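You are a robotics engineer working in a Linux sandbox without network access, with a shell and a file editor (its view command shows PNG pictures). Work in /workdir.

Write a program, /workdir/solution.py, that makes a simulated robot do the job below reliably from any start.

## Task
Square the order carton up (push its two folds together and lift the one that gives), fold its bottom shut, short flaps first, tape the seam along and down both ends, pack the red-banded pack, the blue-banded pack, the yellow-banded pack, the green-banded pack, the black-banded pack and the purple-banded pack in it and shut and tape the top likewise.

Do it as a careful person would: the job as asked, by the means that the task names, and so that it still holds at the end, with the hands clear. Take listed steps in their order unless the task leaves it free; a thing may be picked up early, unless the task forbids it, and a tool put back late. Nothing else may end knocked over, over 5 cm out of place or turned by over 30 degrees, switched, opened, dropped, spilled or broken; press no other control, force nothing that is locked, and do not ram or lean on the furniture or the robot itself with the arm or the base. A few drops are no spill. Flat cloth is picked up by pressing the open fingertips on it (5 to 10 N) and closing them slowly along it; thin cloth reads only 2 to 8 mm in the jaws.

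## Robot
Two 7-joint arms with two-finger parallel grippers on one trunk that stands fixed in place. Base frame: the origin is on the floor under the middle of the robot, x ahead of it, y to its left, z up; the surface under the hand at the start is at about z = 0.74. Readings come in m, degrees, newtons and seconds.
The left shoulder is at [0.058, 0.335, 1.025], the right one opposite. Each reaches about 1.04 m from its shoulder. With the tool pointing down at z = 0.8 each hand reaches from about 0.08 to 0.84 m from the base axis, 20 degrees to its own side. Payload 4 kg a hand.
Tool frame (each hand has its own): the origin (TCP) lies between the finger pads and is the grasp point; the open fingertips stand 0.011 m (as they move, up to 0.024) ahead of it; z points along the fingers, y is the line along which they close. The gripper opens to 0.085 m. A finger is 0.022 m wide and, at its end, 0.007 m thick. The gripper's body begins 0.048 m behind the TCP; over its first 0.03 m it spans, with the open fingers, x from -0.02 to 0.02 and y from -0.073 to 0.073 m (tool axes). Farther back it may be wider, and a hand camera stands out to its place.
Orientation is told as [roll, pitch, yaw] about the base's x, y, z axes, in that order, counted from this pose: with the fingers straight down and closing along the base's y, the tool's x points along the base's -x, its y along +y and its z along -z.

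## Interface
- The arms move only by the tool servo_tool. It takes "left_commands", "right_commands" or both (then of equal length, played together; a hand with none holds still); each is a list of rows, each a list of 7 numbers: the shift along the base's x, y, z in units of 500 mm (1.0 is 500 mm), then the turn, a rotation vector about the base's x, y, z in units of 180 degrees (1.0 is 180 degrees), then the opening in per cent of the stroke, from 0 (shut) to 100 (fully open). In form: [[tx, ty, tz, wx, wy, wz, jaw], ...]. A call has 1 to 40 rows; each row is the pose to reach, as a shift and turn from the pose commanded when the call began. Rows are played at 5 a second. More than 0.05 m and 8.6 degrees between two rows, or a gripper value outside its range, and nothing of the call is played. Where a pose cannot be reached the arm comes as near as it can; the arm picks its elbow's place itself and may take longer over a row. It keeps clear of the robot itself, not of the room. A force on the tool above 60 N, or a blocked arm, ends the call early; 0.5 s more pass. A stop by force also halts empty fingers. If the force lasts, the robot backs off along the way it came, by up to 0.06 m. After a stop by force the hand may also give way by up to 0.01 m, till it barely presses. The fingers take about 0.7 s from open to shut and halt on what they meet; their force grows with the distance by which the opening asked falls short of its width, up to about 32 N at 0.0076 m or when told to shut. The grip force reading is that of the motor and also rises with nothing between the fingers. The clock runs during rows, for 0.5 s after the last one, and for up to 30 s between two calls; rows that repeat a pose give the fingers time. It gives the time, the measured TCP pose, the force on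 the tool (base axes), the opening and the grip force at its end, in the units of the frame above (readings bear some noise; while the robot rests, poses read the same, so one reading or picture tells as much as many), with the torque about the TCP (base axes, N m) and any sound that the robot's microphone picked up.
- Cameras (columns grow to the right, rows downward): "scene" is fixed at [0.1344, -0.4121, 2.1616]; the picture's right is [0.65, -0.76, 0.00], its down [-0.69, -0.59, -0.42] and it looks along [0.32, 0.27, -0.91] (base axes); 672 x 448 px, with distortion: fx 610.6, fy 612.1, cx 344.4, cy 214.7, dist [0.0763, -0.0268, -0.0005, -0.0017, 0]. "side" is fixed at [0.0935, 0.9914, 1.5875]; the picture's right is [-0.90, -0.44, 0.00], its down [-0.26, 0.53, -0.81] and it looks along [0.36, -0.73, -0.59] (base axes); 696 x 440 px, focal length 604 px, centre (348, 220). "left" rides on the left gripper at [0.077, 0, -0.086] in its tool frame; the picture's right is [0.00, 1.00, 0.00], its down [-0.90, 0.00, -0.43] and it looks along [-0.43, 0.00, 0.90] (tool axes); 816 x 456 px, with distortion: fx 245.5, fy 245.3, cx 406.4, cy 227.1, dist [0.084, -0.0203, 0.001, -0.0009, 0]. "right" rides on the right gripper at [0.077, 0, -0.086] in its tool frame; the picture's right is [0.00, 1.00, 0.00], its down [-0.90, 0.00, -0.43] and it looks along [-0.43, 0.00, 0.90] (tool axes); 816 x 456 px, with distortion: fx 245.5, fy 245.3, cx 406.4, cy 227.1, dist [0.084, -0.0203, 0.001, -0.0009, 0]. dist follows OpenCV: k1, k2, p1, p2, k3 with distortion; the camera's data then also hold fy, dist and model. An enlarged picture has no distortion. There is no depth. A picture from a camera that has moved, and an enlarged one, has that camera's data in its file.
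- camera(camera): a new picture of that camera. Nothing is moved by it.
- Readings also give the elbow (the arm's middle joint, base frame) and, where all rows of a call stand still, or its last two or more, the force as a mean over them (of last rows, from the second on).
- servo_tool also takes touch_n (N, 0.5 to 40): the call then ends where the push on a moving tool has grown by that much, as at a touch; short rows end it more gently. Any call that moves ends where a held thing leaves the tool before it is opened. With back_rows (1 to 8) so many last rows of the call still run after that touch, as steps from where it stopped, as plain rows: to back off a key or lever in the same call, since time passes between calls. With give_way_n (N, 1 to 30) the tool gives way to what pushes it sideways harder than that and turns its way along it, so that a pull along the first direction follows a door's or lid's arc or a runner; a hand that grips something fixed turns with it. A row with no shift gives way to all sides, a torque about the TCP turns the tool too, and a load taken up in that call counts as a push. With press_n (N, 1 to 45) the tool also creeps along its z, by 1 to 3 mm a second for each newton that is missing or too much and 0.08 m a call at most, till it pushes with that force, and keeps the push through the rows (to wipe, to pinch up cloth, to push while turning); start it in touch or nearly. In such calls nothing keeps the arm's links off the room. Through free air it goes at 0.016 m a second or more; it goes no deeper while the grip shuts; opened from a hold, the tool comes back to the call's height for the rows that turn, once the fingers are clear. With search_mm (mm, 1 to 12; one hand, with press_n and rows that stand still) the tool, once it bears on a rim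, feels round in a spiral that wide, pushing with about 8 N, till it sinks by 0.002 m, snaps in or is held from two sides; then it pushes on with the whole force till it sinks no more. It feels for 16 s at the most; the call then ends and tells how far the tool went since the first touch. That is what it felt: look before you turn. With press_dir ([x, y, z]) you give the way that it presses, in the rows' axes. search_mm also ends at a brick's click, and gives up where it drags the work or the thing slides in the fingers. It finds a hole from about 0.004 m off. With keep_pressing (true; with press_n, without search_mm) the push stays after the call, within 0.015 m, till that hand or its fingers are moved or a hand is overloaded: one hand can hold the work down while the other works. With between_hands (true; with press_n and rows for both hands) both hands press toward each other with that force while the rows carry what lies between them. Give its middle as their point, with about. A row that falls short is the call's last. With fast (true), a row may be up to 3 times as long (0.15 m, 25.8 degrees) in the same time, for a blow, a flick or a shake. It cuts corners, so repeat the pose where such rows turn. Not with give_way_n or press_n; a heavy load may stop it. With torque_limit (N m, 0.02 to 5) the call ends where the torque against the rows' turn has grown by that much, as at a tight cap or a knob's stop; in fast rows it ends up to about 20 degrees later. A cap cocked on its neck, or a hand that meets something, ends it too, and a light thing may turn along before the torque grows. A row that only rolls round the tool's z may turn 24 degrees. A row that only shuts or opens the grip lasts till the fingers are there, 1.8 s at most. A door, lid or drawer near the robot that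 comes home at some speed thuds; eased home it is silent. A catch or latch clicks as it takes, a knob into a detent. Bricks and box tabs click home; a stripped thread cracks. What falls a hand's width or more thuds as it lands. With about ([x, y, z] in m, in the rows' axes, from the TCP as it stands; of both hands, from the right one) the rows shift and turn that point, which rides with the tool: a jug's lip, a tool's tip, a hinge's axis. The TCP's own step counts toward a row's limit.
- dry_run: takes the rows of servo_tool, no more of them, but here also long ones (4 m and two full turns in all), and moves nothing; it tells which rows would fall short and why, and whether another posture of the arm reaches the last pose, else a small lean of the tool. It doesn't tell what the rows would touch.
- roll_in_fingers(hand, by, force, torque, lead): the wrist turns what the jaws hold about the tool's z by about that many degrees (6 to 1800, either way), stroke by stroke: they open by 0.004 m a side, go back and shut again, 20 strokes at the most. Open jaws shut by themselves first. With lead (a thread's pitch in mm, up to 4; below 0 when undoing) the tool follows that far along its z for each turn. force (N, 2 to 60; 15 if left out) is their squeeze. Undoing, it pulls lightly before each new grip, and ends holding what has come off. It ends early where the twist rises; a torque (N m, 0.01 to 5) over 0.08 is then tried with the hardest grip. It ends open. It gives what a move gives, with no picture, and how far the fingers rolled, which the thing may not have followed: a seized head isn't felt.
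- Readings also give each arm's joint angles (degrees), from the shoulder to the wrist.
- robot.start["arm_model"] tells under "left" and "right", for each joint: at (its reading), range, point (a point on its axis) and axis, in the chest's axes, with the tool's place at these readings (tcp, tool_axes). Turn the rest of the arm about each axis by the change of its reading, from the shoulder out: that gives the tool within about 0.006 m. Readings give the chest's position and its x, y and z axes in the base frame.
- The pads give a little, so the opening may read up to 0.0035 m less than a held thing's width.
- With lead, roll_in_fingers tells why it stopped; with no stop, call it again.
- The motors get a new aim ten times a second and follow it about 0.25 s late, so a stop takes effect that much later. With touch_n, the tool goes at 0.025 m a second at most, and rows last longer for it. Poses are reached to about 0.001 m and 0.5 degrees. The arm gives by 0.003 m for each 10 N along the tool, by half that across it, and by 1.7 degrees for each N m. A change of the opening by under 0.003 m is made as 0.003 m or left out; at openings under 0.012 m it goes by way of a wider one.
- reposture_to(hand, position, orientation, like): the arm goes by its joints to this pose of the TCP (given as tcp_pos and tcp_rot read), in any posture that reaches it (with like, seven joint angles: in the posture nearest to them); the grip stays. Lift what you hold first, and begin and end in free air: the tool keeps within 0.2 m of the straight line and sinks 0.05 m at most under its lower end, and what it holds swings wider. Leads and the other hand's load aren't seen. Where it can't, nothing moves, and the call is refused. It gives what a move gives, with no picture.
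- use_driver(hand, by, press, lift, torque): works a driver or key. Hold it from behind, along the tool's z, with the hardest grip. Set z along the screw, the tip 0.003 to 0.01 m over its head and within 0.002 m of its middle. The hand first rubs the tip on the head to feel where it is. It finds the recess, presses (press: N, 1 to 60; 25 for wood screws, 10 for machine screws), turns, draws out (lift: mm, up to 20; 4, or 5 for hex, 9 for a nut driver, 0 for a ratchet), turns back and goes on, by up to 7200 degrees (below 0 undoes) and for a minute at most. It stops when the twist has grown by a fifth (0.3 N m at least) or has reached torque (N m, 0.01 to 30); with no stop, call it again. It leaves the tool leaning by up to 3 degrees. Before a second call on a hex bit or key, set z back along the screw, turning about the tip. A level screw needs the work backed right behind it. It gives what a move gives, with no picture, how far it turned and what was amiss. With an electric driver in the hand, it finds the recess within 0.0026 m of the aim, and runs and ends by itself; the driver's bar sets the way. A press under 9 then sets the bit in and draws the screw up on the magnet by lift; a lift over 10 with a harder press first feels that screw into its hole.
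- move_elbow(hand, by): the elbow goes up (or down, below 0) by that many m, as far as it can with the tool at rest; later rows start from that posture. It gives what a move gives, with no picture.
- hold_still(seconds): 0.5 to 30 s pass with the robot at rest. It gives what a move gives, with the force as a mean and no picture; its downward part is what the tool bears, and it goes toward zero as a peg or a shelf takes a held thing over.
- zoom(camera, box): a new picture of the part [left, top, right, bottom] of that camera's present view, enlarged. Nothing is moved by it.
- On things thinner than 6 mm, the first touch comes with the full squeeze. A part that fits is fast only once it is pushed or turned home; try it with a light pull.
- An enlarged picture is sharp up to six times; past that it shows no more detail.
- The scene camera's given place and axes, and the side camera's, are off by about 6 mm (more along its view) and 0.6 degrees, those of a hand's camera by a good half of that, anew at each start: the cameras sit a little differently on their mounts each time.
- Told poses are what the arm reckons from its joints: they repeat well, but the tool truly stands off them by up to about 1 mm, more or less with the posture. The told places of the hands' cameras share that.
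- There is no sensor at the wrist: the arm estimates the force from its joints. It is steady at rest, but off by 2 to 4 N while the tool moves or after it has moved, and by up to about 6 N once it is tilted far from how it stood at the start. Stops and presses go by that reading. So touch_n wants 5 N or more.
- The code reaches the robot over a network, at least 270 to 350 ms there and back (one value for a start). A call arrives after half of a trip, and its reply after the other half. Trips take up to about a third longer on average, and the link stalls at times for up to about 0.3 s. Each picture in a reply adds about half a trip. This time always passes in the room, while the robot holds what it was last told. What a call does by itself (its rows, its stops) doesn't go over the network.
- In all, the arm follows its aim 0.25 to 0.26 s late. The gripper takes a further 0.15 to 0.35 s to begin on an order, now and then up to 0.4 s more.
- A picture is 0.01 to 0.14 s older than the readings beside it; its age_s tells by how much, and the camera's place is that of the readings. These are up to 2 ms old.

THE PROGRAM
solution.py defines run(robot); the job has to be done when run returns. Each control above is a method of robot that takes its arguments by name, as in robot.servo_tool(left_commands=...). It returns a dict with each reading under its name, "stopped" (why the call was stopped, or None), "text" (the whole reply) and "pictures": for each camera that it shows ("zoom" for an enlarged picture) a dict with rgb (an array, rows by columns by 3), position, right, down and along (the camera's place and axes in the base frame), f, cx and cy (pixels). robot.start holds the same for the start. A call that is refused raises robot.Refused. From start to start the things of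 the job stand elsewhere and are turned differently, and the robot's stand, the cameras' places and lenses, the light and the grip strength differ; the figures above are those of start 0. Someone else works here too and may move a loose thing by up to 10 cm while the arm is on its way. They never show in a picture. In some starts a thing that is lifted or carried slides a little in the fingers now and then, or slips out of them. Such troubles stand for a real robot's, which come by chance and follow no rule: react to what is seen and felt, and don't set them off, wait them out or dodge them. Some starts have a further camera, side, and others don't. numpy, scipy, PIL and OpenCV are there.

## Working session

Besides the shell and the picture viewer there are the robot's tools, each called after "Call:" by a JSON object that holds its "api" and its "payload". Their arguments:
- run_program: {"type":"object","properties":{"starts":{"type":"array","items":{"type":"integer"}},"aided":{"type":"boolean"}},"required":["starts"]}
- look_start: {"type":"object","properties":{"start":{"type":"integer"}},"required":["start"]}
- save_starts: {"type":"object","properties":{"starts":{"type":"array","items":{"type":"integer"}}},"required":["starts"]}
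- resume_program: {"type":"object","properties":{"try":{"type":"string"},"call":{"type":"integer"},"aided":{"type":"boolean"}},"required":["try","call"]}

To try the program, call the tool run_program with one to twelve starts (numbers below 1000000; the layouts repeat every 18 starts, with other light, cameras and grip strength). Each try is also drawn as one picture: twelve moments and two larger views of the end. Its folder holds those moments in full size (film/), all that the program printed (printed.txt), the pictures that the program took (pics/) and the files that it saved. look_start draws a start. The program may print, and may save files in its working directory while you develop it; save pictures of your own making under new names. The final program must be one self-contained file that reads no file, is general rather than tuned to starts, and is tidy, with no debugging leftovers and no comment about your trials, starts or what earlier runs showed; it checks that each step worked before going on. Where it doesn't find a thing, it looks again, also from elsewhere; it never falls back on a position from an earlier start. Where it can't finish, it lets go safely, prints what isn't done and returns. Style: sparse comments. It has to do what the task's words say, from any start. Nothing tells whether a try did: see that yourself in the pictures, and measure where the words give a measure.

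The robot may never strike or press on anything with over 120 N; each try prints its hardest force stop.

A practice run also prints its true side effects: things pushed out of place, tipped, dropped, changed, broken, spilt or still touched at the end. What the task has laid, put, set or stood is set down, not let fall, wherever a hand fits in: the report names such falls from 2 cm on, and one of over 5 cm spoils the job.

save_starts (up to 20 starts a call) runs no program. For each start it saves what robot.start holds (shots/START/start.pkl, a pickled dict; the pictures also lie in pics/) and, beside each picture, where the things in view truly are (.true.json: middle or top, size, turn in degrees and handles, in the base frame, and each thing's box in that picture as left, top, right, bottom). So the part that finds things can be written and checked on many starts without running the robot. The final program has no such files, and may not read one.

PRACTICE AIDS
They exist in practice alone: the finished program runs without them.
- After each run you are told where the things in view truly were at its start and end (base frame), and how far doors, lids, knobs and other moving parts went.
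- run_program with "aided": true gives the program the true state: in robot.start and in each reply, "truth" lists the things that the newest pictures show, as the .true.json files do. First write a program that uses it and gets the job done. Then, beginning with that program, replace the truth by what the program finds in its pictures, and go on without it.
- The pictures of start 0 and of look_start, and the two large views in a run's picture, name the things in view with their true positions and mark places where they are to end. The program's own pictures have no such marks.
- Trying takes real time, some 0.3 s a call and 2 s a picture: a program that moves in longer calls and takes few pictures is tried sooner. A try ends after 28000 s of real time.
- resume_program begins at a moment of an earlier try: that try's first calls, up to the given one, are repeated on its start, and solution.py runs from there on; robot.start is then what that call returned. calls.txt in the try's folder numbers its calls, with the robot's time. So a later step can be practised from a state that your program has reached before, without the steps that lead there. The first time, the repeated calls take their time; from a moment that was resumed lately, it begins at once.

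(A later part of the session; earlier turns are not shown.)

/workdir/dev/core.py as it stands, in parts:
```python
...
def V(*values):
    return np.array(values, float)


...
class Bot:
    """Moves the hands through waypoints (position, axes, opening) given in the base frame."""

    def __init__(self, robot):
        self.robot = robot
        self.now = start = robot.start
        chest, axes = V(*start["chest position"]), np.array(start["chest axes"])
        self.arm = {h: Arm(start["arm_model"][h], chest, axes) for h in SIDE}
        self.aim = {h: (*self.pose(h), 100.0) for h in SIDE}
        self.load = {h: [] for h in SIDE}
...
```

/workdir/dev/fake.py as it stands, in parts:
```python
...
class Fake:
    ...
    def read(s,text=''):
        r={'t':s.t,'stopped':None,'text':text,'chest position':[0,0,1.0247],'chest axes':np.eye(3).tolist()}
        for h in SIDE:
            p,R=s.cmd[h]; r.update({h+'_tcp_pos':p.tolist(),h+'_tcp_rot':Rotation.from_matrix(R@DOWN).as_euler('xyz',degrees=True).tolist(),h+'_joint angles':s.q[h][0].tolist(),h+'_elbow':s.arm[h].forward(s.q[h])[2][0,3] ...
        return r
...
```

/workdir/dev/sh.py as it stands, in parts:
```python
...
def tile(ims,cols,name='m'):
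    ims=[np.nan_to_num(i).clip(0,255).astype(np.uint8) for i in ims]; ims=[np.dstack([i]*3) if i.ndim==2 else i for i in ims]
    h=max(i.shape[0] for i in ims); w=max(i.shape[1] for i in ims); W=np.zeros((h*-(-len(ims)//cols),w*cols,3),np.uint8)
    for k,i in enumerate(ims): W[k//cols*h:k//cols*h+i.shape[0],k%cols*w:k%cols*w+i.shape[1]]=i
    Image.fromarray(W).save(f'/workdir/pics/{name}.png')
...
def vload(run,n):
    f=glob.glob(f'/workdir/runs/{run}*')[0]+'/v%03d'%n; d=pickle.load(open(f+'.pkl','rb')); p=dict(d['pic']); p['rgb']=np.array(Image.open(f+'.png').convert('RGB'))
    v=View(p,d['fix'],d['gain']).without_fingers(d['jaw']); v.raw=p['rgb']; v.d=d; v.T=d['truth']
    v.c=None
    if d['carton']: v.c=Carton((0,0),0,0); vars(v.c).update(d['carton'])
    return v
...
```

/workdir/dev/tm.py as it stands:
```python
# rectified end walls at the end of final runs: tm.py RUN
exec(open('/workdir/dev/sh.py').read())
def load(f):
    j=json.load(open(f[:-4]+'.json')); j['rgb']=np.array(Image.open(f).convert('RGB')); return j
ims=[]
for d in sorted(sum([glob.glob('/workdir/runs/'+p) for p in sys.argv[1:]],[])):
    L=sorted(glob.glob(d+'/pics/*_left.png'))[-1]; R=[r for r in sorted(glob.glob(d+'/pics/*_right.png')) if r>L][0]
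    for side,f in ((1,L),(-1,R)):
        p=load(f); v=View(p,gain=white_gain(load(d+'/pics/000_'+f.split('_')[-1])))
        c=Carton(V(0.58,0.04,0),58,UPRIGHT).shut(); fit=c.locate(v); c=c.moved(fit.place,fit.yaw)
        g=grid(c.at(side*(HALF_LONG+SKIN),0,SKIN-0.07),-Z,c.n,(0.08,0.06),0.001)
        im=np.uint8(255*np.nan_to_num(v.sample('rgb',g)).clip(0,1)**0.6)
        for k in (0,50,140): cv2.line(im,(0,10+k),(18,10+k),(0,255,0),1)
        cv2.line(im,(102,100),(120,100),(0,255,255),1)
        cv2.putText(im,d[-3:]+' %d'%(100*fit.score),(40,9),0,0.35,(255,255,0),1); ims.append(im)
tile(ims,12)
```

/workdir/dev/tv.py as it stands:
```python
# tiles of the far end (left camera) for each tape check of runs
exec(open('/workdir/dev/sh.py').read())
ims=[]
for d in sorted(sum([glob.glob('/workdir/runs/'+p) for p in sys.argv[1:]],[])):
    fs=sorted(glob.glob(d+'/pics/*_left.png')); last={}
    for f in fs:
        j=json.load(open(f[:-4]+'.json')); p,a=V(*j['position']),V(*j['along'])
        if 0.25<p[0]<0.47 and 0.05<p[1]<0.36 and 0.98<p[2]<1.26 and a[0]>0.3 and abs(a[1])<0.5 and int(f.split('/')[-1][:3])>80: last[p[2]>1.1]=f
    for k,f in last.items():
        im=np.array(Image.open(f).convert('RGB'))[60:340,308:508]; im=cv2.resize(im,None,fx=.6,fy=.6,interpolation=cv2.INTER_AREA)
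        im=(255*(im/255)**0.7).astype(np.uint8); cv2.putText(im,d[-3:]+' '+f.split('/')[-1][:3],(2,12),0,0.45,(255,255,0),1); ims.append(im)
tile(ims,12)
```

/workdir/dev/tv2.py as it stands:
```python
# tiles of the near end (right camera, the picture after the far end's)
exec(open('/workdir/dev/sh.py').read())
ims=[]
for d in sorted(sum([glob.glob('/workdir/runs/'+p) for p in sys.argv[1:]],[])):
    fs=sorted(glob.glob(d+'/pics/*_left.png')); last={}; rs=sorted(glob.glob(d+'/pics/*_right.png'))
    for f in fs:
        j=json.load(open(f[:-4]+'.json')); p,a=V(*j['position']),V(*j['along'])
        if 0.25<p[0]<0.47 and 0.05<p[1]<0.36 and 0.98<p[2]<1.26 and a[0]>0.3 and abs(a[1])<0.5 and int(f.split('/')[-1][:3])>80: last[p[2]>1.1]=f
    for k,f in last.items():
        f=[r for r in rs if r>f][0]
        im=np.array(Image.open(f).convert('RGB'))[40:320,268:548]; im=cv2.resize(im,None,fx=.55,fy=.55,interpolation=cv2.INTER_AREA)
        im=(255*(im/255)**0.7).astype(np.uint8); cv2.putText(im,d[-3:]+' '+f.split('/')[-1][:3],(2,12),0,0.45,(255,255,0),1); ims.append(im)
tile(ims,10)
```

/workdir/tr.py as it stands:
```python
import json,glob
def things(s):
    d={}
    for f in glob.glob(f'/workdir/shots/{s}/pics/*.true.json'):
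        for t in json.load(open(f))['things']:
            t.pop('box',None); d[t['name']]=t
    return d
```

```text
truly, at the start (base frame, m): order carton middle [0.595, 0.07, 0.742], turned -90.0 degrees; red-banded pack middle [0.457, 0.326, 0.765], turned 0.0 degrees; order carton inside top [0.533, 0.07, 0.833], turned -90.0 degrees; blue-banded pack middle [0.542, 0.326, 0.765], turned 0.0 degrees; yellow-banded pack middle [0.627, 0.326, 0.765], turned 0.0 degrees; green-banded pack middle [0.712, 0.326, 0.765], turned 0.0 degrees; black-banded pack middle [0.515, -0.46, 0.765], turned 90.0 degrees; purple-banded pack middle [0.725, -0.46, 0.765], turned 90.0 degrees; order carton back bottom flap middle [0.481, -0.11, 0.752], turned to 0.0 degrees (shut 90.0, open 0.0); order carton back wall middle [0.595, -0.11, 0.752], turned to 178.0 degrees (shut 90.0, open 0.0); order carton front bottom flap middle [0.481, 0.07, 0.742], turned to 0.0 degrees (shut 90.0, open 0.0); order carton left bottom flap middle [0.485, 0.09, 0.749], turned to 0.0 degrees (shut 90.0, open 0.0); red tape gun middle [0.594, -0.324, 0.769], turned 0.0 degrees; order carton back top flap middle [0.709, -0.11, 0.752], turned to 0.0 degrees (shut 90.0, open 0.0); order carton left wall middle [0.595, 0.09, 0.749], turned to 2.0 degrees (shut 90.0, open 0.0)
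truly, at the end (base frame, m): order carton middle [0.538, -0.048, 0.81], turned 148.0 degrees; red-banded pack middle [0.633, 0.078, 0.772], turned -122.0 degrees; order carton inside top [0.587, 0.029, 0.748], turned 148.0 degrees; blue-banded pack middle [0.562, -0.032, 0.772], turned 58.0 degrees; yellow-banded pack middle [0.599, 0.022, 0.772], turned 58.0 degrees; green-banded pack middle [0.512, 0.075, 0.815], turned -31.0 degrees; black-banded pack middle [0.657, -0.013, 0.816], turned 150.0 degrees; purple-banded pack middle [0.583, 0.029, 0.821], turned 148.0 degrees; order carton right top flap middle [0.529, 0.068, 0.874], turned to 89.9 degrees (shut 90.0, open 0.0); order carton right wall middle [0.49, 0.091, 0.81], turned to 87.9 degrees (shut 90.0, open 0.0); red tape gun middle [0.608, -0.329, 0.769], turned 1.0 degrees; order carton back top flap middle [0.606, 0.072, 0.878], turned to 90.2 degrees (shut 90.0, open 0.0); order carton back wall middle [0.631, 0.11, 0.81], turned to 92.1 degrees (shut 90.0, open 0.0); order carton front top flap middle [0.563, -0.01, 0.878], turned to 90.2 degrees (shut 90.0, open 0.0); green hose plug middle [0.475, 0.617, 0.748], turned -180.0 degrees; white hose plug middle [0.555, 0.612, 0.748], turned -180.0 degrees
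truly, parts that move: order carton back bottom flap turns from 90 (shut) to 0 (open) degrees: 0 at the start, 0 to 90.3 on the way, 90 at the end; order carton back wall turns from 90 (shut) to 0 (open) degrees: 178 at the start, 45 to 178 on the way, 92.1 at the end; order carton front bottom flap turns from 90 (shut) to 0 (open) degrees: 0 at the start, 0 to 90.4 on the way, 90 at the end; order carton left bottom flap turns from 90 (shut) to 0 (open) degrees: 0 at the start, -0.1 to 99.2 on the way, 89.7 at the end; order carton back top flap turns from 90 (shut) to 0 (open) degrees: 0 at the start, 0 to 90.3 on the way, 90.2 at the end; order carton left wall turns from 90 (shut) to 0 (open) degrees: 2 at the start, 2 to 135 on the way, 87.9 at the end; order carton left top flap turns from 90 (shut) to 0 (open) degrees: 0 at the start, 0 to 101.2 on the way, 89.9 at the end; order carton front top flap turns from 90 (shut) to 0 (open) degrees: 0 at the start, -0.8 to 90.4 on the way, 90.2 at the end
Done.

start 255: the program ran to its end; ended at 1132 s after 381 calls; force stops 0; side effects: none; picture: runs/097_start255/film.png
truly, at the start (base frame, m): order carton middle [0.66, 0.044, 0.742], turned -112.0 degrees; red-banded pack middle [0.507, 0.276, 0.765], turned 0.0 degrees; order carton inside top [0.603, 0.067, 0.833], turned -112.0 degrees; blue-banded pack middle [0.596, 0.293, 0.765], turned -1.0 degrees; yellow-banded pack middle [0.677, 0.276, 0.765], turned 0.0 degrees; green-banded pack middle [0.765, 0.276, 0.765], turned -6.0 degrees; black-banded pack middle [0.576, -0.552, 0.765], turned 87.0 degrees; purple-banded pack middle [0.851, -0.538, 0.765], turned 72.0 degrees; order carton left bottom flap middle [0.566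, 0.104, 0.749], turned to 0.0 degrees (shut 90.0, open 0.0); order carton front bottom flap middle [0.555, 0.087, 0.742], turned to 0.0 degrees (shut 90.0, open 0.0); order carton right wall middle [0.584, -0.142, 0.745], turned to 2.0 degrees (shut 90.0, open 0.0); order carton back wall middle [0.592, -0.123, 0.752], turned to 178.0 degrees (shut 90.0, open 0.0); order carton right bottom flap middle [0.482, -0.099, 0.745], turned to -0.0 degrees (shut 90.0, open 0.0); order carton back bottom flap middle [0.486, -0.079, 0.752], turned to 0.0 degrees (shut 90.0, open 0.0); order carton left wall middle [0.668, 0.062, 0.749], turned to 2.0 degrees (shut 90.0, open 0.0); red tape gun middle [0.634, -0.358, 0.769], turned -9.0 degrees
truly, at the end (base frame, m): order carton middle [0.537, -0.051, 0.81], turned 147.0 degrees; red-banded pack middle [0.632, 0.075, 0.772], turned 58.0 degrees; order carton inside top [0.586, 0.026, 0.748], turned 147.0 degrees; blue-banded pack middle [0.562, -0.035, 0.772], turned 57.0 degrees; yellow-banded pack middle [0.6, 0.017, 0.772], turned 58.0 degrees; green-banded pack middle [0.512, 0.072, 0.813], turned -30.0 degrees; purple-banded pack middle [0.582, 0.027, 0.821], turned 147.0 degrees; order carton right top flap middle [0.529, 0.065, 0.874], turned to 89.9 degrees (shut 90.0, open 0.0); order carton right wall middle [0.49, 0.088, 0.81], turned to 87.9 degrees (shut 90.0, open 0.0); order carton back top flap middle [0.606, 0.069, 0.878], turned to 90.2 degrees (shut 90.0, open 0.0); red tape gun middle [0.635, -0.357, 0.769], turned -8.0 degrees; order carton front top flap middle [0.562, -0.012, 0.878], turned to 90.2 degrees (shut 90.0, open 0.0); green hose plug middle [0.525, 0.567, 0.748], turned -180.0 degrees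; order carton back wall middle [0.631, 0.107, 0.81], turned to 92.1 degrees (shut 90.0, open 0.0); white hose plug middle [0.605, 0.562, 0.748], turned -180.0 degrees; order carton left top flap middle [0.639, -0.009, 0.874], turned to 89.9 degrees (shut 90.0, open 0.0)
truly, parts that move: order carton left bottom flap turns from 90 (shut) to 0 (open) degrees: 0 at the start, -0.1 to 99.9 on the way, 89.7 at the end; order carton front bottom flap turns from 90 (shut) to 0 (open) degrees: 0 at the start, -0.5 to 90.4 on the way, 90 at the end; order carton right wall turns from 90 (shut) to 0 (open) degrees: 2 at the start, 2 to 135 on the way, 87.9 at the end; order carton back wall turns from 90 (shut) to 0 (open) degrees: 178 at the start, 45 to 178 on the way, 92.1 at the end; order carton right bottom flap turns from 90 (shut) to 0 (open) degrees: -0 at the start, -0 to 100.2 on the way, 89.7 at the end; order carton back bottom flap turns from 90 (shut) to 0 (open) degrees: 0 at the start, -0.1 to 90.3 on the way, 90 at the end; order carton left wall turns from 90 (shut) to 0 (open) degrees: 2 at the start, 2 to 135 on the way, 87.9 at the end; order carton back top flap turns from 90 (shut) to 0 (open) degrees: 0 at the start, 0 to 90.3 on the way, 90.2 at the end
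Done.

start 256: the program ran to its end; ended at 1134 s after 368 calls; force stops 0; side effects: none; picture: runs/097_start256/film.png
truly, at the start (base frame, m): order carton middle [0.628, 0.198, 0.742], turned -75.0 degrees; red-banded pack middle [0.446, 0.386, 0.765], turned 7.0 degrees; order carton inside top [0.568, 0.183, 0.833], turned -75.0 degrees; blue-banded pack middle [0.542, 0.426, 0.765], turned 0.0 degrees; yellow-banded pack middle [0.627, 0.426, 0.765], turned 0.0 degrees; green-banded pack middle [0.755, 0.436, 0.765], turned -1.0 degrees; black-banded pack middle [0.536, -0.395, 0.765], turned 92.0 degrees; purple-banded pack middle [0.777, -0.364, 0.765], turned 95.0 degrees; order carton back bottom flap middle [0.563, -0.004, 0.752], turned to 0.0 degrees (shut 90.0, open 0.0); order carton left wall middle [0.623, 0.218, 0.749], turned to 2.0 degrees (shut 90.0, open 0.0); order carton left bottom flap middle [0.517, 0.19, 0.749], turned to 0.0 degrees (shut 90.0, open 0.0); order carton left top flap middle [0.729, 0.245, 0.749], turned to 0.0 degrees (shut 90.0, open 0.0); white hose plug middle [0.555, 0.712, 0.748], turned -180.0 degrees; red tape gun middle [0.63, -0.215, 0.769], turned -4.0 degrees; order carton front bottom flap middle [0.518, 0.17, 0.742], turned to 0.0 degrees (shut 90.0, open 0.0); green hose plug middle [0.475, 0.717, 0.748], turned -180.0 degrees
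truly, at the end (base frame, m): order carton middle [0.538, -0.05, 0.81], turned 146.0 degrees; red-banded pack middle [0.635, 0.074, 0.772], turned -124.0 degrees; order carton inside top [0.589, 0.027, 0.748], turned 146.0 degrees; blue-banded pack middle [0.563, -0.034, 0.772], turned 56.0 degrees; yellow-banded pack middle [0.601, 0.019, 0.772], turned 57.0 degrees; green-banded pack middle [0.516, 0.075, 0.814], turned -32.0 degrees; black-banded pack middle [0.657, -0.018, 0.815], turned 149.0 degrees; purple-banded pack middle [0.588, 0.026, 0.821], turned 146.0 degrees; order carton right top flap middle [0.532, 0.067, 0.874], turned to 89.9 degrees (shut 90.0, open 0.0); order carton front top flap middle [0.563, -0.012, 0.878], turned to 90.2 degrees (shut 90.0, open 0.0); order carton right wall middle [0.493, 0.091, 0.81], turned to 87.9 degrees (shut 90.0, open 0.0); order carton back top flap middle [0.609, 0.069, 0.878], turned to 90.2 degrees (shut 90.0, open 0.0); red tape gun middle [0.631, -0.215, 0.769], turned -4.0 degrees; order carton left top flap middle [0.64, -0.01, 0.874], turned to 89.9 degrees (shut 90.0, open 0.0); order carton back wall middle [0.635, 0.107, 0.81], turned to 92.1 degrees (shut 90.0, open 0.0); order carton left wall middle [0.679, -0.034, 0.81], turned to 87.9 degrees (shut 90.0, open 0.0)
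truly, parts that move: order carton back bottom flap turns from 90 (shut) to 0 (open) degrees: 0 at the start, 0 to 90.3 on the way, 90 at the end; order carton left wall turns from 90 (shut) to 0 (open) degrees: 2 at the start, 2 to 135 on the way, 87.9 at the end; order carton left bottom flap turns from 90 (shut) to 0 (open) degrees: 0 at the start, -0.3 to 99.6 on the way, 89.7 at the end; order carton left top flap turns from 90 (shut) to 0 (open) degrees: 0 at the start, 0 to 101.5 on the way, 89.9 at the end; order carton front bottom flap turns from 90 (shut) to 0 (open) degrees: 0 at the start, 0 to 90.4 on the way, 90 at the end; order carton front top flap turns from 90 (shut) to 0 (open) degrees: 0 at the start, -0.6 to 90.4 on the way, 90.2 at the end; order carton back wall turns from 90 (shut) to 0 (open) degrees: 178 at the start, 45 to 178 on the way, 92.1 at the end; order carton right bottom flap turns from 90 (shut) to 0 (open) degrees: -0 at the start, -0 to 100.2 on the way, 89.7 at the end
Done.

start 257: the program ran to its end; ended at 1135 s after 388 calls; force stops 0; side effects: none; picture: runs/097_start257/film.png
truly, at the start (base frame, m): order carton middle [0.606, 0.177, 0.742], turned -85.0 degrees; red-banded pack middle [0.5, 0.457, 0.765], turned 6.0 degrees; order carton inside top [0.544, 0.172, 0.833], turned -85.0 degrees; blue-banded pack middle [0.593, 0.459, 0.765], turned 1.0 degrees; yellow-banded pack middle [0.677, 0.426, 0.765], turned 0.0 degrees; green-banded pack middle [0.762, 0.426, 0.765], turned 0.0 degrees; black-banded pack middle [0.545, -0.368, 0.765], turned 91.0 degrees; purple-banded pack middle [0.746, -0.413, 0.765], turned 74.0 degrees; order carton left bottom flap middle [0.495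, 0.187, 0.749], turned to 0.0 degrees (shut 90.0, open 0.0); order carton back bottom flap middle [0.509, -0.012, 0.752], turned to 0.0 degrees (shut 90.0, open 0.0); order carton left wall middle [0.604, 0.197, 0.749], turned to 2.0 degrees (shut 90.0, open 0.0); order carton front bottom flap middle [0.492, 0.167, 0.742], turned to 0.0 degrees (shut 90.0, open 0.0); order carton left top flap middle [0.714, 0.207, 0.749], turned to 0.0 degrees (shut 90.0, open 0.0); order carton back wall middle [0.622, -0.002, 0.752], turned to 178.0 degrees (shut 90.0, open 0.0); order carton front top flap middle [0.719, 0.187, 0.742], turned to 0.0 degrees (shut 90.0, open 0.0); green hose plug middle [0.525, 0.717, 0.748], turned -180.0 degrees
truly, at the end (base frame, m): order carton middle [0.537, -0.048, 0.81], turned 148.0 degrees; red-banded pack middle [0.633, 0.078, 0.772], turned -123.0 degrees; order carton inside top [0.586, 0.03, 0.748], turned 148.0 degrees; blue-banded pack middle [0.562, -0.032, 0.772], turned 57.0 degrees; yellow-banded pack middle [0.598, 0.021, 0.772], turned 58.0 degrees; green-banded pack middle [0.513, 0.075, 0.815], turned -31.0 degrees; black-banded pack middle [0.653, -0.013, 0.816], turned 143.0 degrees; purple-banded pack middle [0.583, 0.028, 0.821], turned -31.0 degrees; order carton right top flap middle [0.53, 0.067, 0.874], turned to 89.9 degrees (shut 90.0, open 0.0); order carton front top flap middle [0.562, -0.009, 0.878], turned to 90.2 degrees (shut 90.0, open 0.0); order carton right wall middle [0.491, 0.091, 0.81], turned to 89.0 degrees (shut 90.0, open 0.0); order carton back top flap middle [0.609, 0.07, 0.878], turned to 90.2 degrees (shut 90.0, open 0.0); order carton left top flap middle [0.641, -0.005, 0.874],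 turned to 89.9 degrees (shut 90.0, open 0.0); order carton back wall middle [0.633, 0.109, 0.81], turned to 91.0 degrees (shut 90.0, open 0.0); red tape gun middle [0.714, -0.226, 0.769], turned -2.0 degrees; order carton left wall middle [0.68, -0.029, 0.81], turned to 89.0 degrees (shut 90.0, open 0.0)
truly, parts that move: order carton left bottom flap turns from 90 (shut) to 0 (open) degrees: 0 at the start, 0 to 99.5 on the way, 89.7 at the end; order carton back bottom flap turns from 90 (shut) to 0 (open) degrees: 0 at the start, 0 to 90.3 on the way, 90 at the end; order carton left wall turns from 90 (shut) to 0 (open) degrees: 2 at the start, 2 to 135 on the way, 89 at the end; order carton front bottom flap turns from 90 (shut) to 0 (open) degrees: 0 at the start, 0 to 90.5 on the way, 90 at the end; order carton left top flap turns from 90 (shut) to 0 (open) degrees: 0 at the start, 0 to 101.4 on the way, 89.9 at the end; order carton back wall turns from 90 (shut) to 0 (open) degrees: 178 at the start, 45 to 178 on the way, 91 at the end; order carton front top flap turns from 90 (shut) to 0 (open) degrees: 0 at the start, -0.9 to 90.4 on the way, 90.2 at the end; order carton back top flap turns from 90 (shut) to 0 (open) degrees: 0 at the start, 0 to 90.3 on the way, 90.2 at the end
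Done.

start 258: the program ran to its end; ended at 1372 s after 478 calls; force stops 0; side effects: none; picture: runs/097_start258/film.png
truly, at the start (base frame, m): order carton middle [0.535, 0.097, 0.742], turned -85.0 degrees; red-banded pack middle [0.404, 0.358, 0.765], turned 6.0 degrees; order carton inside top [0.473, 0.091, 0.833], turned -85.0 degrees; blue-banded pack middle [0.492, 0.326, 0.765], turned 0.0 degrees; yellow-banded pack middle [0.575, 0.322, 0.765], turned 2.0 degrees; green-banded pack middle [0.707, 0.309, 0.765], turned -2.0 degrees; black-banded pack middle [0.472, -0.497, 0.765], turned 95.0 degrees; purple-banded pack middle [0.758, -0.469, 0.765], turned 72.0 degrees; order carton back wall middle [0.552, -0.082, 0.752], turned to 178.0 degrees (shut 90.0, open 0.0); order carton back bottom flap middle [0.438, -0.093, 0.752], turned to 0.0 degrees (shut 90.0, open 0.0); order carton back top flap middle [0.665, -0.072, 0.752], turned to 0.0 degrees (shut 90.0, open 0.0); red tape gun middle [0.588, -0.32, 0.769], turned -2.0 degrees; order carton front bottom flap middle [0.421, 0.086, 0.742], turned to 0.0 degrees (shut 90.0, open 0.0); order carton left wall middle [0.533, 0.117, 0.749], turned to 2.0 degrees (shut 90.0, open 0.0); order carton left bottom flap middle [0.423, 0.107, 0.749], turned to 0.0 degrees (shut 90.0, open 0.0); order carton front top flap middle [0.648, 0.107, 0.742], turned to 0.0 degrees (shut 90.0, open 0.0)
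truly, at the end (base frame, m): order carton middle [0.532, -0.041, 0.81], turned 149.0 degrees; red-banded pack middle [0.624, 0.087, 0.772], turned -121.0 degrees; order carton inside top [0.579, 0.037, 0.748], turned 149.0 degrees; blue-banded pack middle [0.558, -0.025, 0.772], turned 59.0 degrees; yellow-banded pack middle [0.594, 0.028, 0.772], turned 59.0 degrees; green-banded pack middle [0.503, 0.079, 0.812], turned -28.0 degrees; black-banded pack middle [0.649, -0.005, 0.816], turned 151.0 degrees; purple-banded pack middle [0.577, 0.038, 0.821], turned 148.0 degrees; order carton right top flap middle [0.521, 0.074, 0.874], turned to 89.9 degrees (shut 90.0, open 0.0); order carton right wall middle [0.481, 0.097, 0.81], turned to 88.4 degrees (shut 90.0, open 0.0); red tape gun middle [0.603, -0.322, 0.769], turned -3.0 degrees; order carton back top flap middle [0.599, 0.08, 0.878], turned to 90.2 degrees (shut 90.0, open 0.0); order carton back wall middle [0.622, 0.119, 0.81], turned to 91.6 degrees (shut 90.0, open 0.0); order carton front top flap middle [0.555, -0.002, 0.878], turned to 90.2 degrees (shut 90.0, open 0.0); green hose plug middle [0.425, 0.617, 0.748], turned -180.0 degrees; white hose plug middle [0.505, 0.612, 0.748], turned -180.0 degrees
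truly, parts that move: order carton back wall turns from 90 (shut) to 0 (open) degrees: 178 at the start, 45 to 178 on the way, 91.6 at the end; order carton back bottom flap turns from 90 (shut) to 0 (open) degrees: 0 at the start, 0 to 90.3 on the way, 90 at the end; order carton back top flap turns from 90 (shut) to 0 (open) degrees: 0 at the start, 0 to 90.3 on the way, 90.2 at the end; order carton front bottom flap turns from 90 (shut) to 0 (open) degrees: 0 at the start, -0.2 to 90.4 on the way, 90 at the end; order carton left wall turns from 90 (shut) to 0 (open) degrees: 2 at the start, 2 to 135 on the way, 88.4 at the end; order carton left bottom flap turns from 90 (shut) to 0 (open) degrees: 0 at the start, -0.1 to 99.9 on the way, 89.7 at the end; order carton front top flap turns from 90 (shut) to 0 (open) degrees: 0 at the start, -0.3 to 90.4 on the way, 90.2 at the end; order carton left top flap turns from 90 (shut) to 0 (open) degrees: 0 at the start, 0 to 101.6 on the way, 89.9 at the end
the right hand lost its load
the tape gun has shifted in the fingers
Done.

start 259: the program ran to its end; ended at 1181 s after 414 calls; force stops 0; side effects: none; picture: runs/097_start259/film.png
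truly, at the start (base frame, m): order carton middle [0.676, 0.188, 0.742], turned -105.0 degrees; red-banded pack middle [0.548, 0.456, 0.765], turned 10.0 degrees; order carton inside top [0.616, 0.205, 0.833], turned -105.0 degrees; blue-banded pack middle [0.642, 0.426, 0.765], turned 0.0 degrees; yellow-banded pack middle [0.724, 0.465, 0.765], turned 1.0 degrees; green-banded pack middle [0.823, 0.462, 0.765], turned -1.0 degrees; black-banded pack middle [0.601, -0.37, 0.765], turned 96.0 degrees; purple-banded pack middle [0.896, -0.379, 0.765], turned 58.0 degrees; order carton back bottom flap middle [0.519, 0.044, 0.752], turned to 0.0 degrees (shut 90.0, open 0.0); order carton left bottom flap middle [0.575, 0.236, 0.749], turned to 0.0 degrees (shut 90.0, open 0.0); order carton front bottom flap middle [0.566, 0.218, 0.742], turned to 0.0 degrees (shut 90.0, open 0.0); order carton back wall middle [0.629, 0.015, 0.752], turned to 178.0 degrees (shut 90.0, open 0.0); order carton left wall middle [0.681, 0.208, 0.749], turned to 2.0 degrees (shut 90.0, open 0.0)
truly, at the end (base frame, m): order carton middle [0.556, -0.052, 0.81], turned 147.0 degrees; red-banded pack middle [0.65, 0.074, 0.772], turned -123.0 degrees; order carton inside top [0.606, 0.025, 0.748], turned 147.0 degrees; blue-banded pack middle [0.581, -0.037, 0.772], turned 57.0 degrees; yellow-banded pack middle [0.616, 0.016, 0.772], turned 58.0 degrees; green-banded pack middle [0.53, 0.069, 0.815], turned -30.0 degrees; black-banded pack middle [0.671, -0.018, 0.816], turned 144.0 degrees; purple-banded pack middle [0.602, 0.024, 0.821], turned 147.0 degrees; order carton right top flap middle [0.549, 0.064, 0.874], turned to 89.9 degrees (shut 90.0, open 0.0); order carton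 front top flap middle [0.581, -0.014, 0.878], turned to 90.2 degrees (shut 90.0, open 0.0); order carton right wall middle [0.509, 0.087, 0.81], turned to 87.9 degrees (shut 90.0, open 0.0); order carton back top flap middle [0.626, 0.067, 0.878], turned to 90.2 degrees (shut 90.0, open 0.0); order carton left top flap middle [0.658, -0.011, 0.874], turned to 89.9 degrees (shut 90.0, open 0.0); order carton back wall middle [0.65, 0.105, 0.81], turned to 92.1 degrees (shut 90.0, open 0.0); order carton front bottom flap middle [0.581, -0.014, 0.742], turned to 90.0 degrees (shut 90.0, open 0.0); order carton left wall middle [0.697, -0.034, 0.81], turned to 87.9 degrees (shut 90.0, open 0.0)
truly, parts that move: order carton back bottom flap turns from 90 (shut) to 0 (open) degrees: 0 at the start, 0 to 90.3 on the way, 90 at the end; order carton left bottom flap turns from 90 (shut) to 0 (open) degrees: 0 at the start, -0.5 to 97.5 on the way, 89.7 at the end; order carton front bottom flap turns from 90 (shut) to 0 (open) degrees: 0 at the start, 0 to 90.4 on the way, 90 at the end; order carton back wall turns from 90 (shut) to 0 (open) degrees: 178 at the start, 45 to 178 on the way, 92.1 at the end; order carton left wall turns from 90 (shut) to 0 (open) degrees: 2 at the start, 2 to 135 on the way, 87.9 at the end; order carton left top flap turns from 90 (shut) to 0 (open) degrees: 0 at the start, 0 to 100.9 on the way, 89.9 at the end; order carton front top flap turns from 90 (shut) to 0 (open) degrees: 0 at the start, -0.1 to 90.3 on the way, 90.2 at the end; order carton back top flap turns from 90 (shut) to 0 (open) degrees: 0 at the start, 0 to 90.3 on the way, 90.2 at the end
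Done.

start 260: the program ran to its end; ended at 1184 s after 397 calls; force stops 0; side effects: none; picture: runs/097_start260/film.png
truly, at the start (base frame, m): order carton middle [0.567, 0.004, 0.742], turned -66.0 degrees; red-banded pack middle [0.455, 0.279, 0.765], turned 2.0 degrees; order carton inside top [0.51, -0.021, 0.833], turned -66.0 degrees; blue-banded pack middle [0.542, 0.276, 0.765], turned 0.0 degrees; yellow-banded pack middle [0.63, 0.32, 0.765], turned 1.0 degrees; green-banded pack middle [0.771, 0.156, 0.765], turned -16.0 degrees; black-banded pack middle [0.517, -0.532, 0.765], turned 109.0 degrees; purple-banded pack middle [0.745, -0.553, 0.765], turned 113.0 degrees; order carton back bottom flap middle [0.535, -0.207, 0.752], turned to 0.0 degrees (shut 90.0, open 0.0); order carton left top flap middle [0.66, 0.066, 0.749], turned to 0.0 degrees (shut 90.0, open 0.0); order carton left wall middle [0.559, 0.022, 0.749], turned to 2.0 degrees (shut 90.0, open 0.0); order carton left bottom flap middle [0.458, -0.022, 0.749], turned to 0.0 degrees (shut 90.0, open 0.0); order carton front bottom flap middle [0.463, -0.042, 0.742], turned to 0.0 degrees (shut 90.0, open 0.0); order carton front top flap middle [0.672, 0.049, 0.742], turned to 0.0 degrees (shut 90.0, open 0.0); order carton back wall middle [0.639, -0.161, 0.752], turned to 178.0 degrees (shut 90.0, open 0.0); white hose plug middle [0.555, 0.562, 0.748], turned -180.0 degrees
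truly, at the end (base frame, m): order carton middle [0.538, -0.052, 0.81], turned 149.0 degrees; red-banded pack middle [0.626, 0.071, 0.772], turned 59.0 degrees; order carton inside top [0.586, 0.026, 0.748], turned 149.0 degrees; blue-banded pack middle [0.567, -0.031, 0.772], turned 59.0 degrees; yellow-banded pack middle [0.598, 0.015, 0.772], turned 58.0 degrees; green-banded pack middle [0.509, 0.067, 0.813], turned -53.0 degrees; black-banded pack middle [0.657, -0.015, 0.816], turned 147.0 degrees; purple-banded pack middle [0.584, 0.025, 0.821], turned -31.0 degrees; order carton right top flap middle [0.528, 0.063, 0.874], turned to 89.9 degrees (shut 90.0, open 0.0); order carton right wall middle [0.488, 0.086, 0.81], turned to 88.5 degrees (shut 90.0, open 0.0); red tape gun middle [0.621, -0.372, 0.769], turned -13.0 degrees; order carton back top flap middle [0.606, 0.068, 0.878], turned to 90.2 degrees (shut 90.0, open 0.0); green hose plug middle [0.475, 0.567, 0.748], turned -180.0 degrees; order carton front top flap middle [0.562, -0.013, 0.878], turned to 90.2 degrees (shut 90.0, open 0.0); order carton back wall middle [0.63, 0.107, 0.81], turned to 91.5 degrees (shut 90.0, open 0.0); white hose plug middle [0.555, 0.562, 0.748], turned -180.0 degrees
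truly, parts that move: order carton back bottom flap turns from 90 (shut) to 0 (open) degrees: 0 at the start, 0 to 90.3 on the way, 90 at the end; order carton left top flap turns from 90 (shut) to 0 (open) degrees: 0 at the start, -0.4 to 100.1 on the way, 89.9 at the end; order carton left wall turns from 90 (shut) to 0 (open) degrees: 2 at the start, 2 to 135 on the way, 88.5 at the end; order carton left bottom flap turns from 90 (shut) to 0 (open) degrees: 0 at the start, -0.1 to 99.8 on the way, 89.7 at the end; order carton front bottom flap turns from 90 (shut) to 0 (open) degrees: 0 at the start, 0 to 90.5 on the way, 90 at the end; order carton front top flap turns from 90 (shut) to 0 (open) degrees: 0 at the start, 0 to 90.4 on the way, 90.2 at the end; order carton back wall turns from 90 (shut) to 0 (open) degrees: 178 at the start, 45 to 178 on the way, 91.5 at the end; order carton back top flap turns from 90 (shut) to 0 (open) degrees: 0 at the start, 0 to 90.3 on the way, 90.2 at the end
the left hand lost its load
Done.

start 261: the program ran to its end; ended at 1170 s after 396 calls; force stops 0; side effects: none; picture: runs/097_start261/film.png
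truly, at the start (base frame, m): order carton middle [0.617, 0.087, 0.742], turned -88.0 degrees; red-banded pack middle [0.439, 0.275, 0.765], turned -1.0 degrees; order carton inside top [0.555, 0.085, 0.833], turned -88.0 degrees; blue-banded pack middle [0.525, 0.319, 0.765], turned 0.0 degrees; yellow-banded pack middle [0.612, 0.327, 0.765], turned -1.0 degrees; green-banded pack middle [0.818, 0.292, 0.765], turned -24.0 degrees; black-banded pack middle [0.499, -0.484, 0.765], turned 103.0 degrees; purple-banded pack middle [0.85, -0.455, 0.765], turned 110.0 degrees; order carton back bottom flap middle [0.508, -0.096, 0.752], turned to 0.0 degrees (shut 90.0, open 0.0); order carton left bottom flap middle [0.506, 0.104, 0.749], turned to 0.0 degrees (shut 90.0, open 0.0); order carton back wall middle [0.622, -0.093, 0.752], turned to 178.0 degrees (shut 90.0, open 0.0); order carton front bottom flap middle [0.503, 0.083, 0.742], turned to 0.0 degrees (shut 90.0, open 0.0); order carton left wall middle [0.616, 0.107, 0.749], turned to 2.0 degrees (shut 90.0, open 0.0); red tape gun middle [0.617, -0.282, 0.769], turned -8.0 degrees; order carton left top flap middle [0.726, 0.11, 0.749], turned to 0.0 degrees (shut 90.0, open 0.0); order carton back top flap middle [0.736, -0.09, 0.752], turned to 0.0 degrees (shut 90.0, open 0.0)
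truly, at the end (base frame, m): order carton middle [0.539, -0.046, 0.81], turned 149.0 degrees; red-banded pack middle [0.632, 0.081, 0.772], turned -122.0 degrees; order carton inside top [0.587, 0.032, 0.748], turned 149.0 degrees; blue-banded pack middle [0.564, -0.03, 0.772], turned 58.0 degrees; yellow-banded pack middle [0.601, 0.024, 0.772], turned 60.0 degrees; green-banded pack middle [0.513, 0.074, 0.815], turned -29.0 degrees; black-banded pack middle [0.66, -0.01, 0.816], turned 148.0 degrees; purple-banded pack middle [0.588, 0.031, 0.821], turned 148.0 degrees; order carton right top flap middle [0.53, 0.067, 0.874], turned to 89.9 degrees (shut 90.0, open 0.0); order carton right wall middle [0.491, 0.091, 0.81], turned to 89.8 degrees (shut 90.0, open 0.0); red tape gun middle [0.615, -0.3, 0.769], turned -13.0 degrees; order carton back top flap middle [0.61, 0.072, 0.878], turned to 90.2 degrees (shut 90.0, open 0.0); order carton back wall middle [0.634, 0.111, 0.81], turned to 90.2 degrees (shut 90.0, open 0.0); order carton front top flap middle [0.563, -0.007, 0.878], turned to 90.2 degrees (shut 90.0, open 0.0); green hose plug middle [0.475, 0.617, 0.748], turned -180.0 degrees; order carton left top flap middle [0.643, -0.002, 0.874], turned to 89.9 degrees (shut 90.0, open 0.0)
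truly, parts that move: order carton back bottom flap turns from 90 (shut) to 0 (open) degrees: 0 at the start, 0 to 90.3 on the way, 90 at the end; order carton left bottom flap turns from 90 (shut) to 0 (open) degrees: 0 at the start, -0.2 to 99.4 on the way, 89.7 at the end; order carton back wall turns from 90 (shut) to 0 (open) degrees: 178 at the start, 45 to 178 on the way, 90.2 at the end; order carton front bottom flap turns from 90 (shut) to 0 (open) degrees: 0 at the start, 0 to 90.5 on the way, 90 at the end; order carton left wall turns from 90 (shut) to 0 (open) degrees: 2 at the start, 2 to 135 on the way, 89.8 at the end; order carton left top flap turns from 90 (shut) to 0 (open) degrees: 0 at the start, 0 to 99.8 on the way, 89.9 at the end; order carton back top flap turns from 90 (shut) to 0 (open) degrees: 0 at the start, 0 to 90.3 on the way, 90.2 at the end; order carton front top flap turns from 90 (shut) to 0 (open) degrees: 0 at the start, 0 to 90.5 on the way, 90.2 at the end
Done.

start 262: the program ran to its end; ended at 1131 s after 373 calls; force stops 0; side effects: none; picture: runs/097_start262/film.png
truly, at the start (base frame, m): order carton middle [0.638, 0.141, 0.742], turned -86.0 degrees; red-banded pack middle [0.502, 0.329, 0.765], turned 8.0 degrees; order carton inside top [0.576, 0.137, 0.833], turned -86.0 degrees; blue-banded pack middle [0.594, 0.392, 0.765], turned 2.0 degrees; yellow-banded pack middle [0.677, 0.376, 0.765], turned 0.0 degrees; green-banded pack middle [0.855, 0.371, 0.765], turned -24.0 degrees; black-banded pack middle [0.559, -0.433, 0.765], turned 68.0 degrees; purple-banded pack middle [0.772, -0.43, 0.765], turned 71.0 degrees; order carton left bottom flap middle [0.527, 0.154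, 0.749], turned to 0.0 degrees (shut 90.0, open 0.0); order carton back bottom flap middle [0.536, -0.046, 0.752], turned to 0.0 degrees (shut 90.0, open 0.0); order carton left wall middle [0.637, 0.161, 0.749], turned to 2.0 degrees (shut 90.0, open 0.0); order carton front bottom flap middle [0.524, 0.133, 0.742], turned to 0.0 degrees (shut 90.0, open 0.0); order carton back wall middle [0.649, -0.039, 0.752], turned to 178.0 degrees (shut 90.0, open 0.0); order carton left top flap middle [0.746, 0.168, 0.749], turned to 0.0 degrees (shut 90.0, open 0.0); order carton front top flap middle [0.751, 0.148, 0.742], turned to 0.0 degrees (shut 90.0, open 0.0); red tape gun middle [0.633, -0.244, 0.769], turned -14.0 degrees
truly, at the end (base frame, m): order carton middle [0.536, -0.054, 0.81], turned 148.0 degrees; red-banded pack middle [0.627, 0.074, 0.773], turned -125.0 degrees; order carton inside top [0.584, 0.024, 0.748], turned 148.0 degrees; blue-banded pack middle [0.56, -0.036, 0.773], turned 59.0 degrees; yellow-banded pack middle [0.593, 0.017, 0.772], turned 59.0 degrees; green-banded pack middle [0.507, 0.067, 0.816], turned -29.0 degrees; black-banded pack middle [0.651, -0.023, 0.815], turned -14.0 degrees; purple-banded pack middle [0.58, 0.022, 0.821], turned -25.0 degrees; order carton right top flap middle [0.526, 0.062, 0.874], turned to 89.9 degrees (shut 90.0, open 0.0); order carton right wall middle [0.486, 0.085, 0.81], turned to 87.9 degrees (shut 90.0, open 0.0); order carton back top flap middle [0.603, 0.067, 0.878], turned to 90.2 degrees (shut 90.0, open 0.0); red tape gun middle [0.64, -0.245, 0.769], turned -15.0 degrees; order carton front top flap middle [0.56, -0.015, 0.878], turned to 90.2 degrees (shut 90.0, open 0.0); order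 carton back wall middle [0.627, 0.106, 0.81], turned to 92.1 degrees (shut 90.0, open 0.0); order carton left top flap middle [0.637, -0.01, 0.874], turned to 89.9 degrees (shut 90.0, open 0.0)
truly, parts that move: order carton left bottom flap turns from 90 (shut) to 0 (open) degrees: 0 at the start, -0.1 to 99.3 on the way, 89.7 at the end; order carton back bottom flap turns from 90 (shut) to 0 (open) degrees: 0 at the start, 0 to 90.3 on the way, 90 at the end; order carton left wall turns from 90 (shut) to 0 (open) degrees: 2 at the start, 2 to 135 on the way, 87.9 at the end; order carton front bottom flap turns from 90 (shut) to 0 (open) degrees: 0 at the start, 0 to 90.4 on the way, 90 at the end; order carton back wall turns from 90 (shut) to 0 (open) degrees: 178 at the start, 45 to 178 on the way, 92.1 at the end; order carton left top flap turns from 90 (shut) to 0 (open) degrees: 0 at the start, 0 to 101 on the way, 89.9 at the end; order carton front top flap turns from 90 (shut) to 0 (open) degrees: 0 at the start, -1.4 to 90.3 on the way, 90.2 at the end; order carton back top flap turns from 90 (shut) to 0 (open) degrees: 0 at the start, 0 to 90.3 on the way, 90.2 at the end
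Done.
```

```bash
cd /workdir
python3 dev/tv.py '097*'; cp pics/m.png pics/m1.png; python3 dev/tv2.py '097*'; cp pics/m.png pics/m2.png; python3 dev/tm.py '097*'; cp pics/m.png pics/m3.png; for s in 258 260; do ls runs/097_start$s/pics | grep png | sed 's/.png//; s/_left/l/; s/_right/r/' | tr '\n' ' '; echo; grep hold_still runs/097_start$s/calls.txt | tr '\n' ';'; echo; done
```

```text
000l 000r 000_scene 000_side 001l 002r 005l 007l 010l 017r 020r 022r 033l 034r 056r 059r 080l 082l 092l 102l 120r 123r 125r 136r 145l 149r 158l 187r 189l 191r 195r 197r 208r 211r 228r 230r 247l 249l 258l 260l 265l 270l 273l 282l 285l 287l 291l 294l 304l 306l 308l 312l 315l 324l 326l 328l 332l 335l 345l 349r 352r 356r 360r 369r 371r 373r 375r 379r 391r 393r 397r 400r 409r 412l 419l 432r 434r 436r 447r 455l 459r 467l 484r 486r 492l 494r 501l 527l 530r 534r 
142 440.7 s hold_still;
000l 000r 000_scene 000_side 001l 002r 008l 010l 013l 021r 023r 026r 032l 034r 057r 060r 080l 082l 092l 101l 118r 121r 130l 132r 141l 166l 168r 171r 188r 190r 205l 207l 216l 218l 220l 224l 228l 237l 239l 242l 246l 249l 259l 261l 263l 267l 270l 279l 281l 283l 300r 303l 305l 307l 312l 315l 324l 330r 332r 336r 339r 349r 351r 355r 359r 362r 371r 375l 388l 401r 403r 410l 412r 420l 446l 448r 451r 
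245 740.8 s hold_still;
```

View /workdir/pics/m1.png

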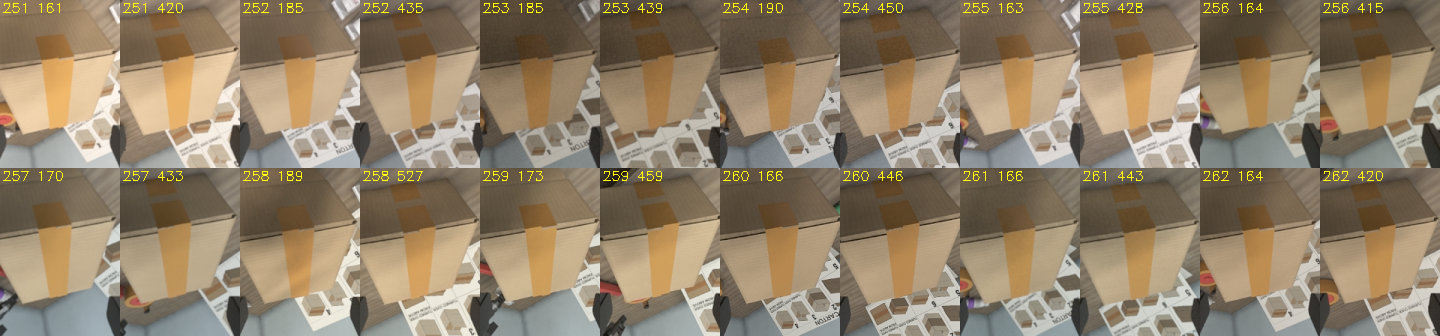

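View /workdir/pics/m2.png

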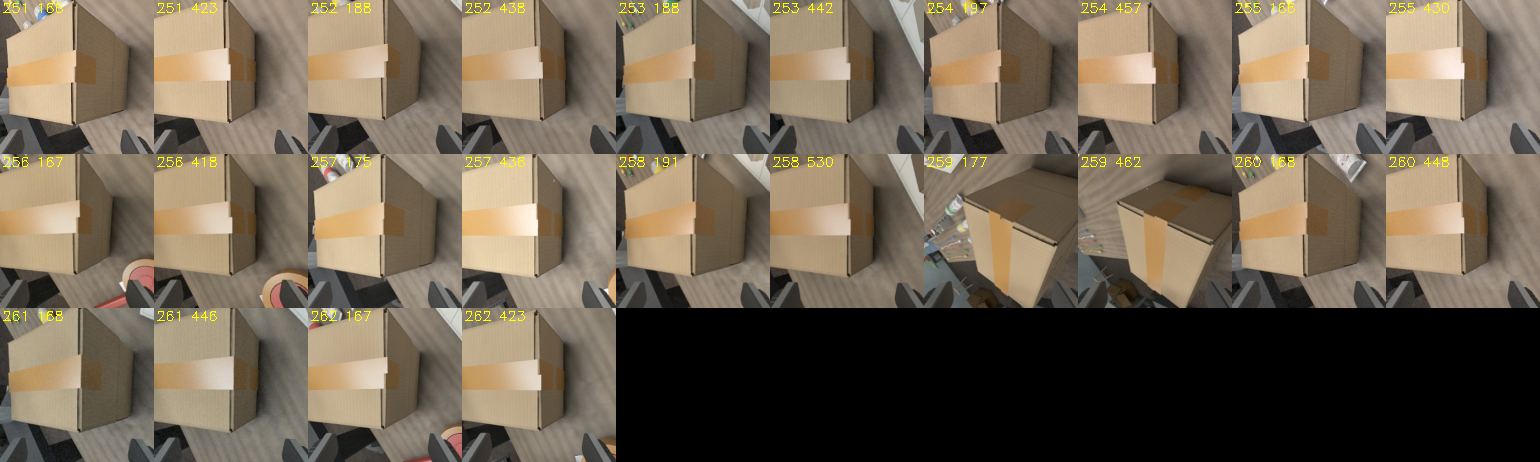

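View /workdir/pics/m3.png

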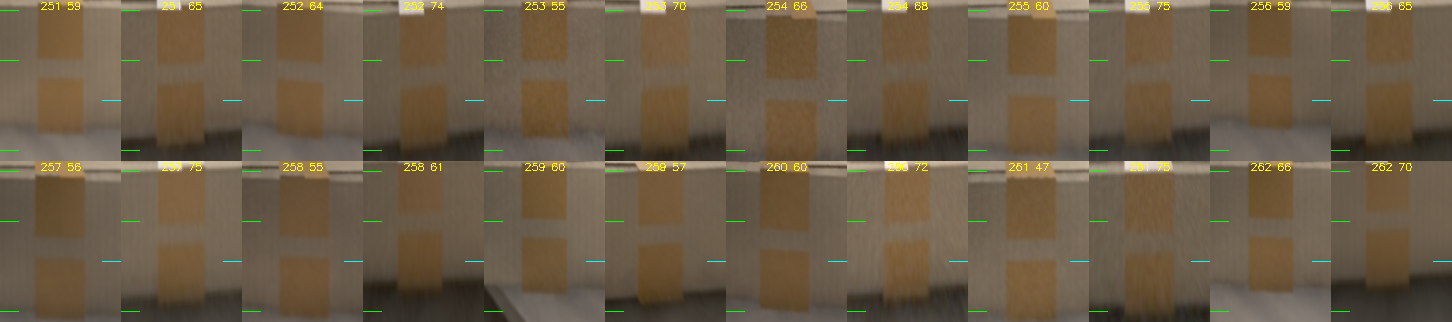

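```bash
cd /workdir && cat > dev/pk.py <<'E'
# the open carton with its packs, just before the top is folded: pk.py RUN
exec(open('/workdir/dev/sh.py').read())
ims=[]
for d in sorted(sum([glob.glob('/workdir/runs/'+p) for p in sys.argv[1:]],[])):
    last=None
    for f in sorted(glob.glob(d+'/pics/*_left.png')):
        j=json.load(open(f[:-4]+'.json')); p,a=V(*j['position']),V(*j['along'])
        if 0.5<p[0]<0.68 and -0.05<p[1]<0.16 and 1.19<p[2]<1.26 and a[2]<-0.95: last=f
    im=np.array(Image.open(last).convert('RGB'))[110:260,333:483]; im=cv2.resize(im,None,fx=1.4,fy=1.4,interpolation=cv2.INTER_CUBIC)
    im=(255*(im/255)**0.7).astype(np.uint8); cv2.putText(im,d[-3:]+' '+last.split('/')[-1][:3],(2,12),0,0.45,(255,255,0),1); ims.append(im)
tile(ims,6,'m1')
E
python3 dev/pk.py '097*'; python3 - <<'E'
exec(open('/workdir/dev/sh.py').read())
ims=[]
for s,ns in ((258,'158_left 187_right 195_right 197_right 208_right 467_left 486_right 501_left'),(260,'281_left 283_left 300_right 303_left 305_left 324_left 330_right')):
  for n in ns.split():
    im=np.array(Image.open('/workdir/runs/097_start%d/pics/'%s+n+'.png').convert('RGB')); im=cv2.resize(im,None,fx=.36,fy=.36,interpolation=cv2.INTER_AREA)
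    im=(255*(im/255)**0.7).astype(np.uint8); cv2.putText(im,'%d %s'%(s,n),(2,12),0,0.45,(255,255,0),1); ims.append(im)
tile(ims,5,'m2')
E
awk '$1>=134 && $1<=146' runs/097_start258/calls.txt | tr '\n' ';'; echo; awk '$1>=146 && $1<=175' runs/097_start258/calls.txt | tr '\n' ';'; echo; awk '$1>=238 && $1<=248' runs/097_start260/calls.txt | tr '\n' ';'
```

```text
134 409.8 s servo_tool;135 411.7 s servo_tool;136 419.9 s servo_tool;137 421.9 s servo_tool;138 424.5 s servo_tool;139 430.8 s servo_tool;140 432.5 s servo_tool;141 438.8 s servo_tool;142 440.7 s hold_still;143 442.6 s servo_tool;144 444.1 s servo_tool;145 446.3 s servo_tool;146 448.4 s servo_tool;
146 448.4 s servo_tool;147 451.1 s servo_tool;148 457.1 s servo_tool;149 462.1 s servo_tool;150 462.4 s camera;151 471.5 s servo_tool;152 471.9 s camera;153 476.6 s servo_tool;154 477.1 s camera;155 485.7 s servo_tool;156 490.1 s servo_tool;157 490.7 s camera;158 494.4 s servo_tool;159 494.8 s camera;160 496.7 s servo_tool;161 499.5 s servo_tool;162 501.6 s servo_tool;163 504.6 s servo_tool;164 505.8 s servo_tool;165 508.0 s servo_tool;166 509.9 s servo_tool;167 510.9 s servo_tool;168 513.5 s servo_tool;169 514.1 s camera;170 517.0 s servo_tool;171 521.5 s servo_tool;172 521.9 s camera;173 525.9 s move_elbow;174 530.4 s servo_tool;175 532.5 s move_elbow;
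238 724.6 s servo_tool;239 727.2 s servo_tool;240 729.3 s servo_tool;241 733.3 s servo_tool;242 735.8 s servo_tool;243 737.5 s servo_tool;244 739.0 s servo_tool;245 740.8 s hold_still;246 743.4 s servo_tool;247 746.6 s servo_tool;248 748.0 s servo_tool;
```

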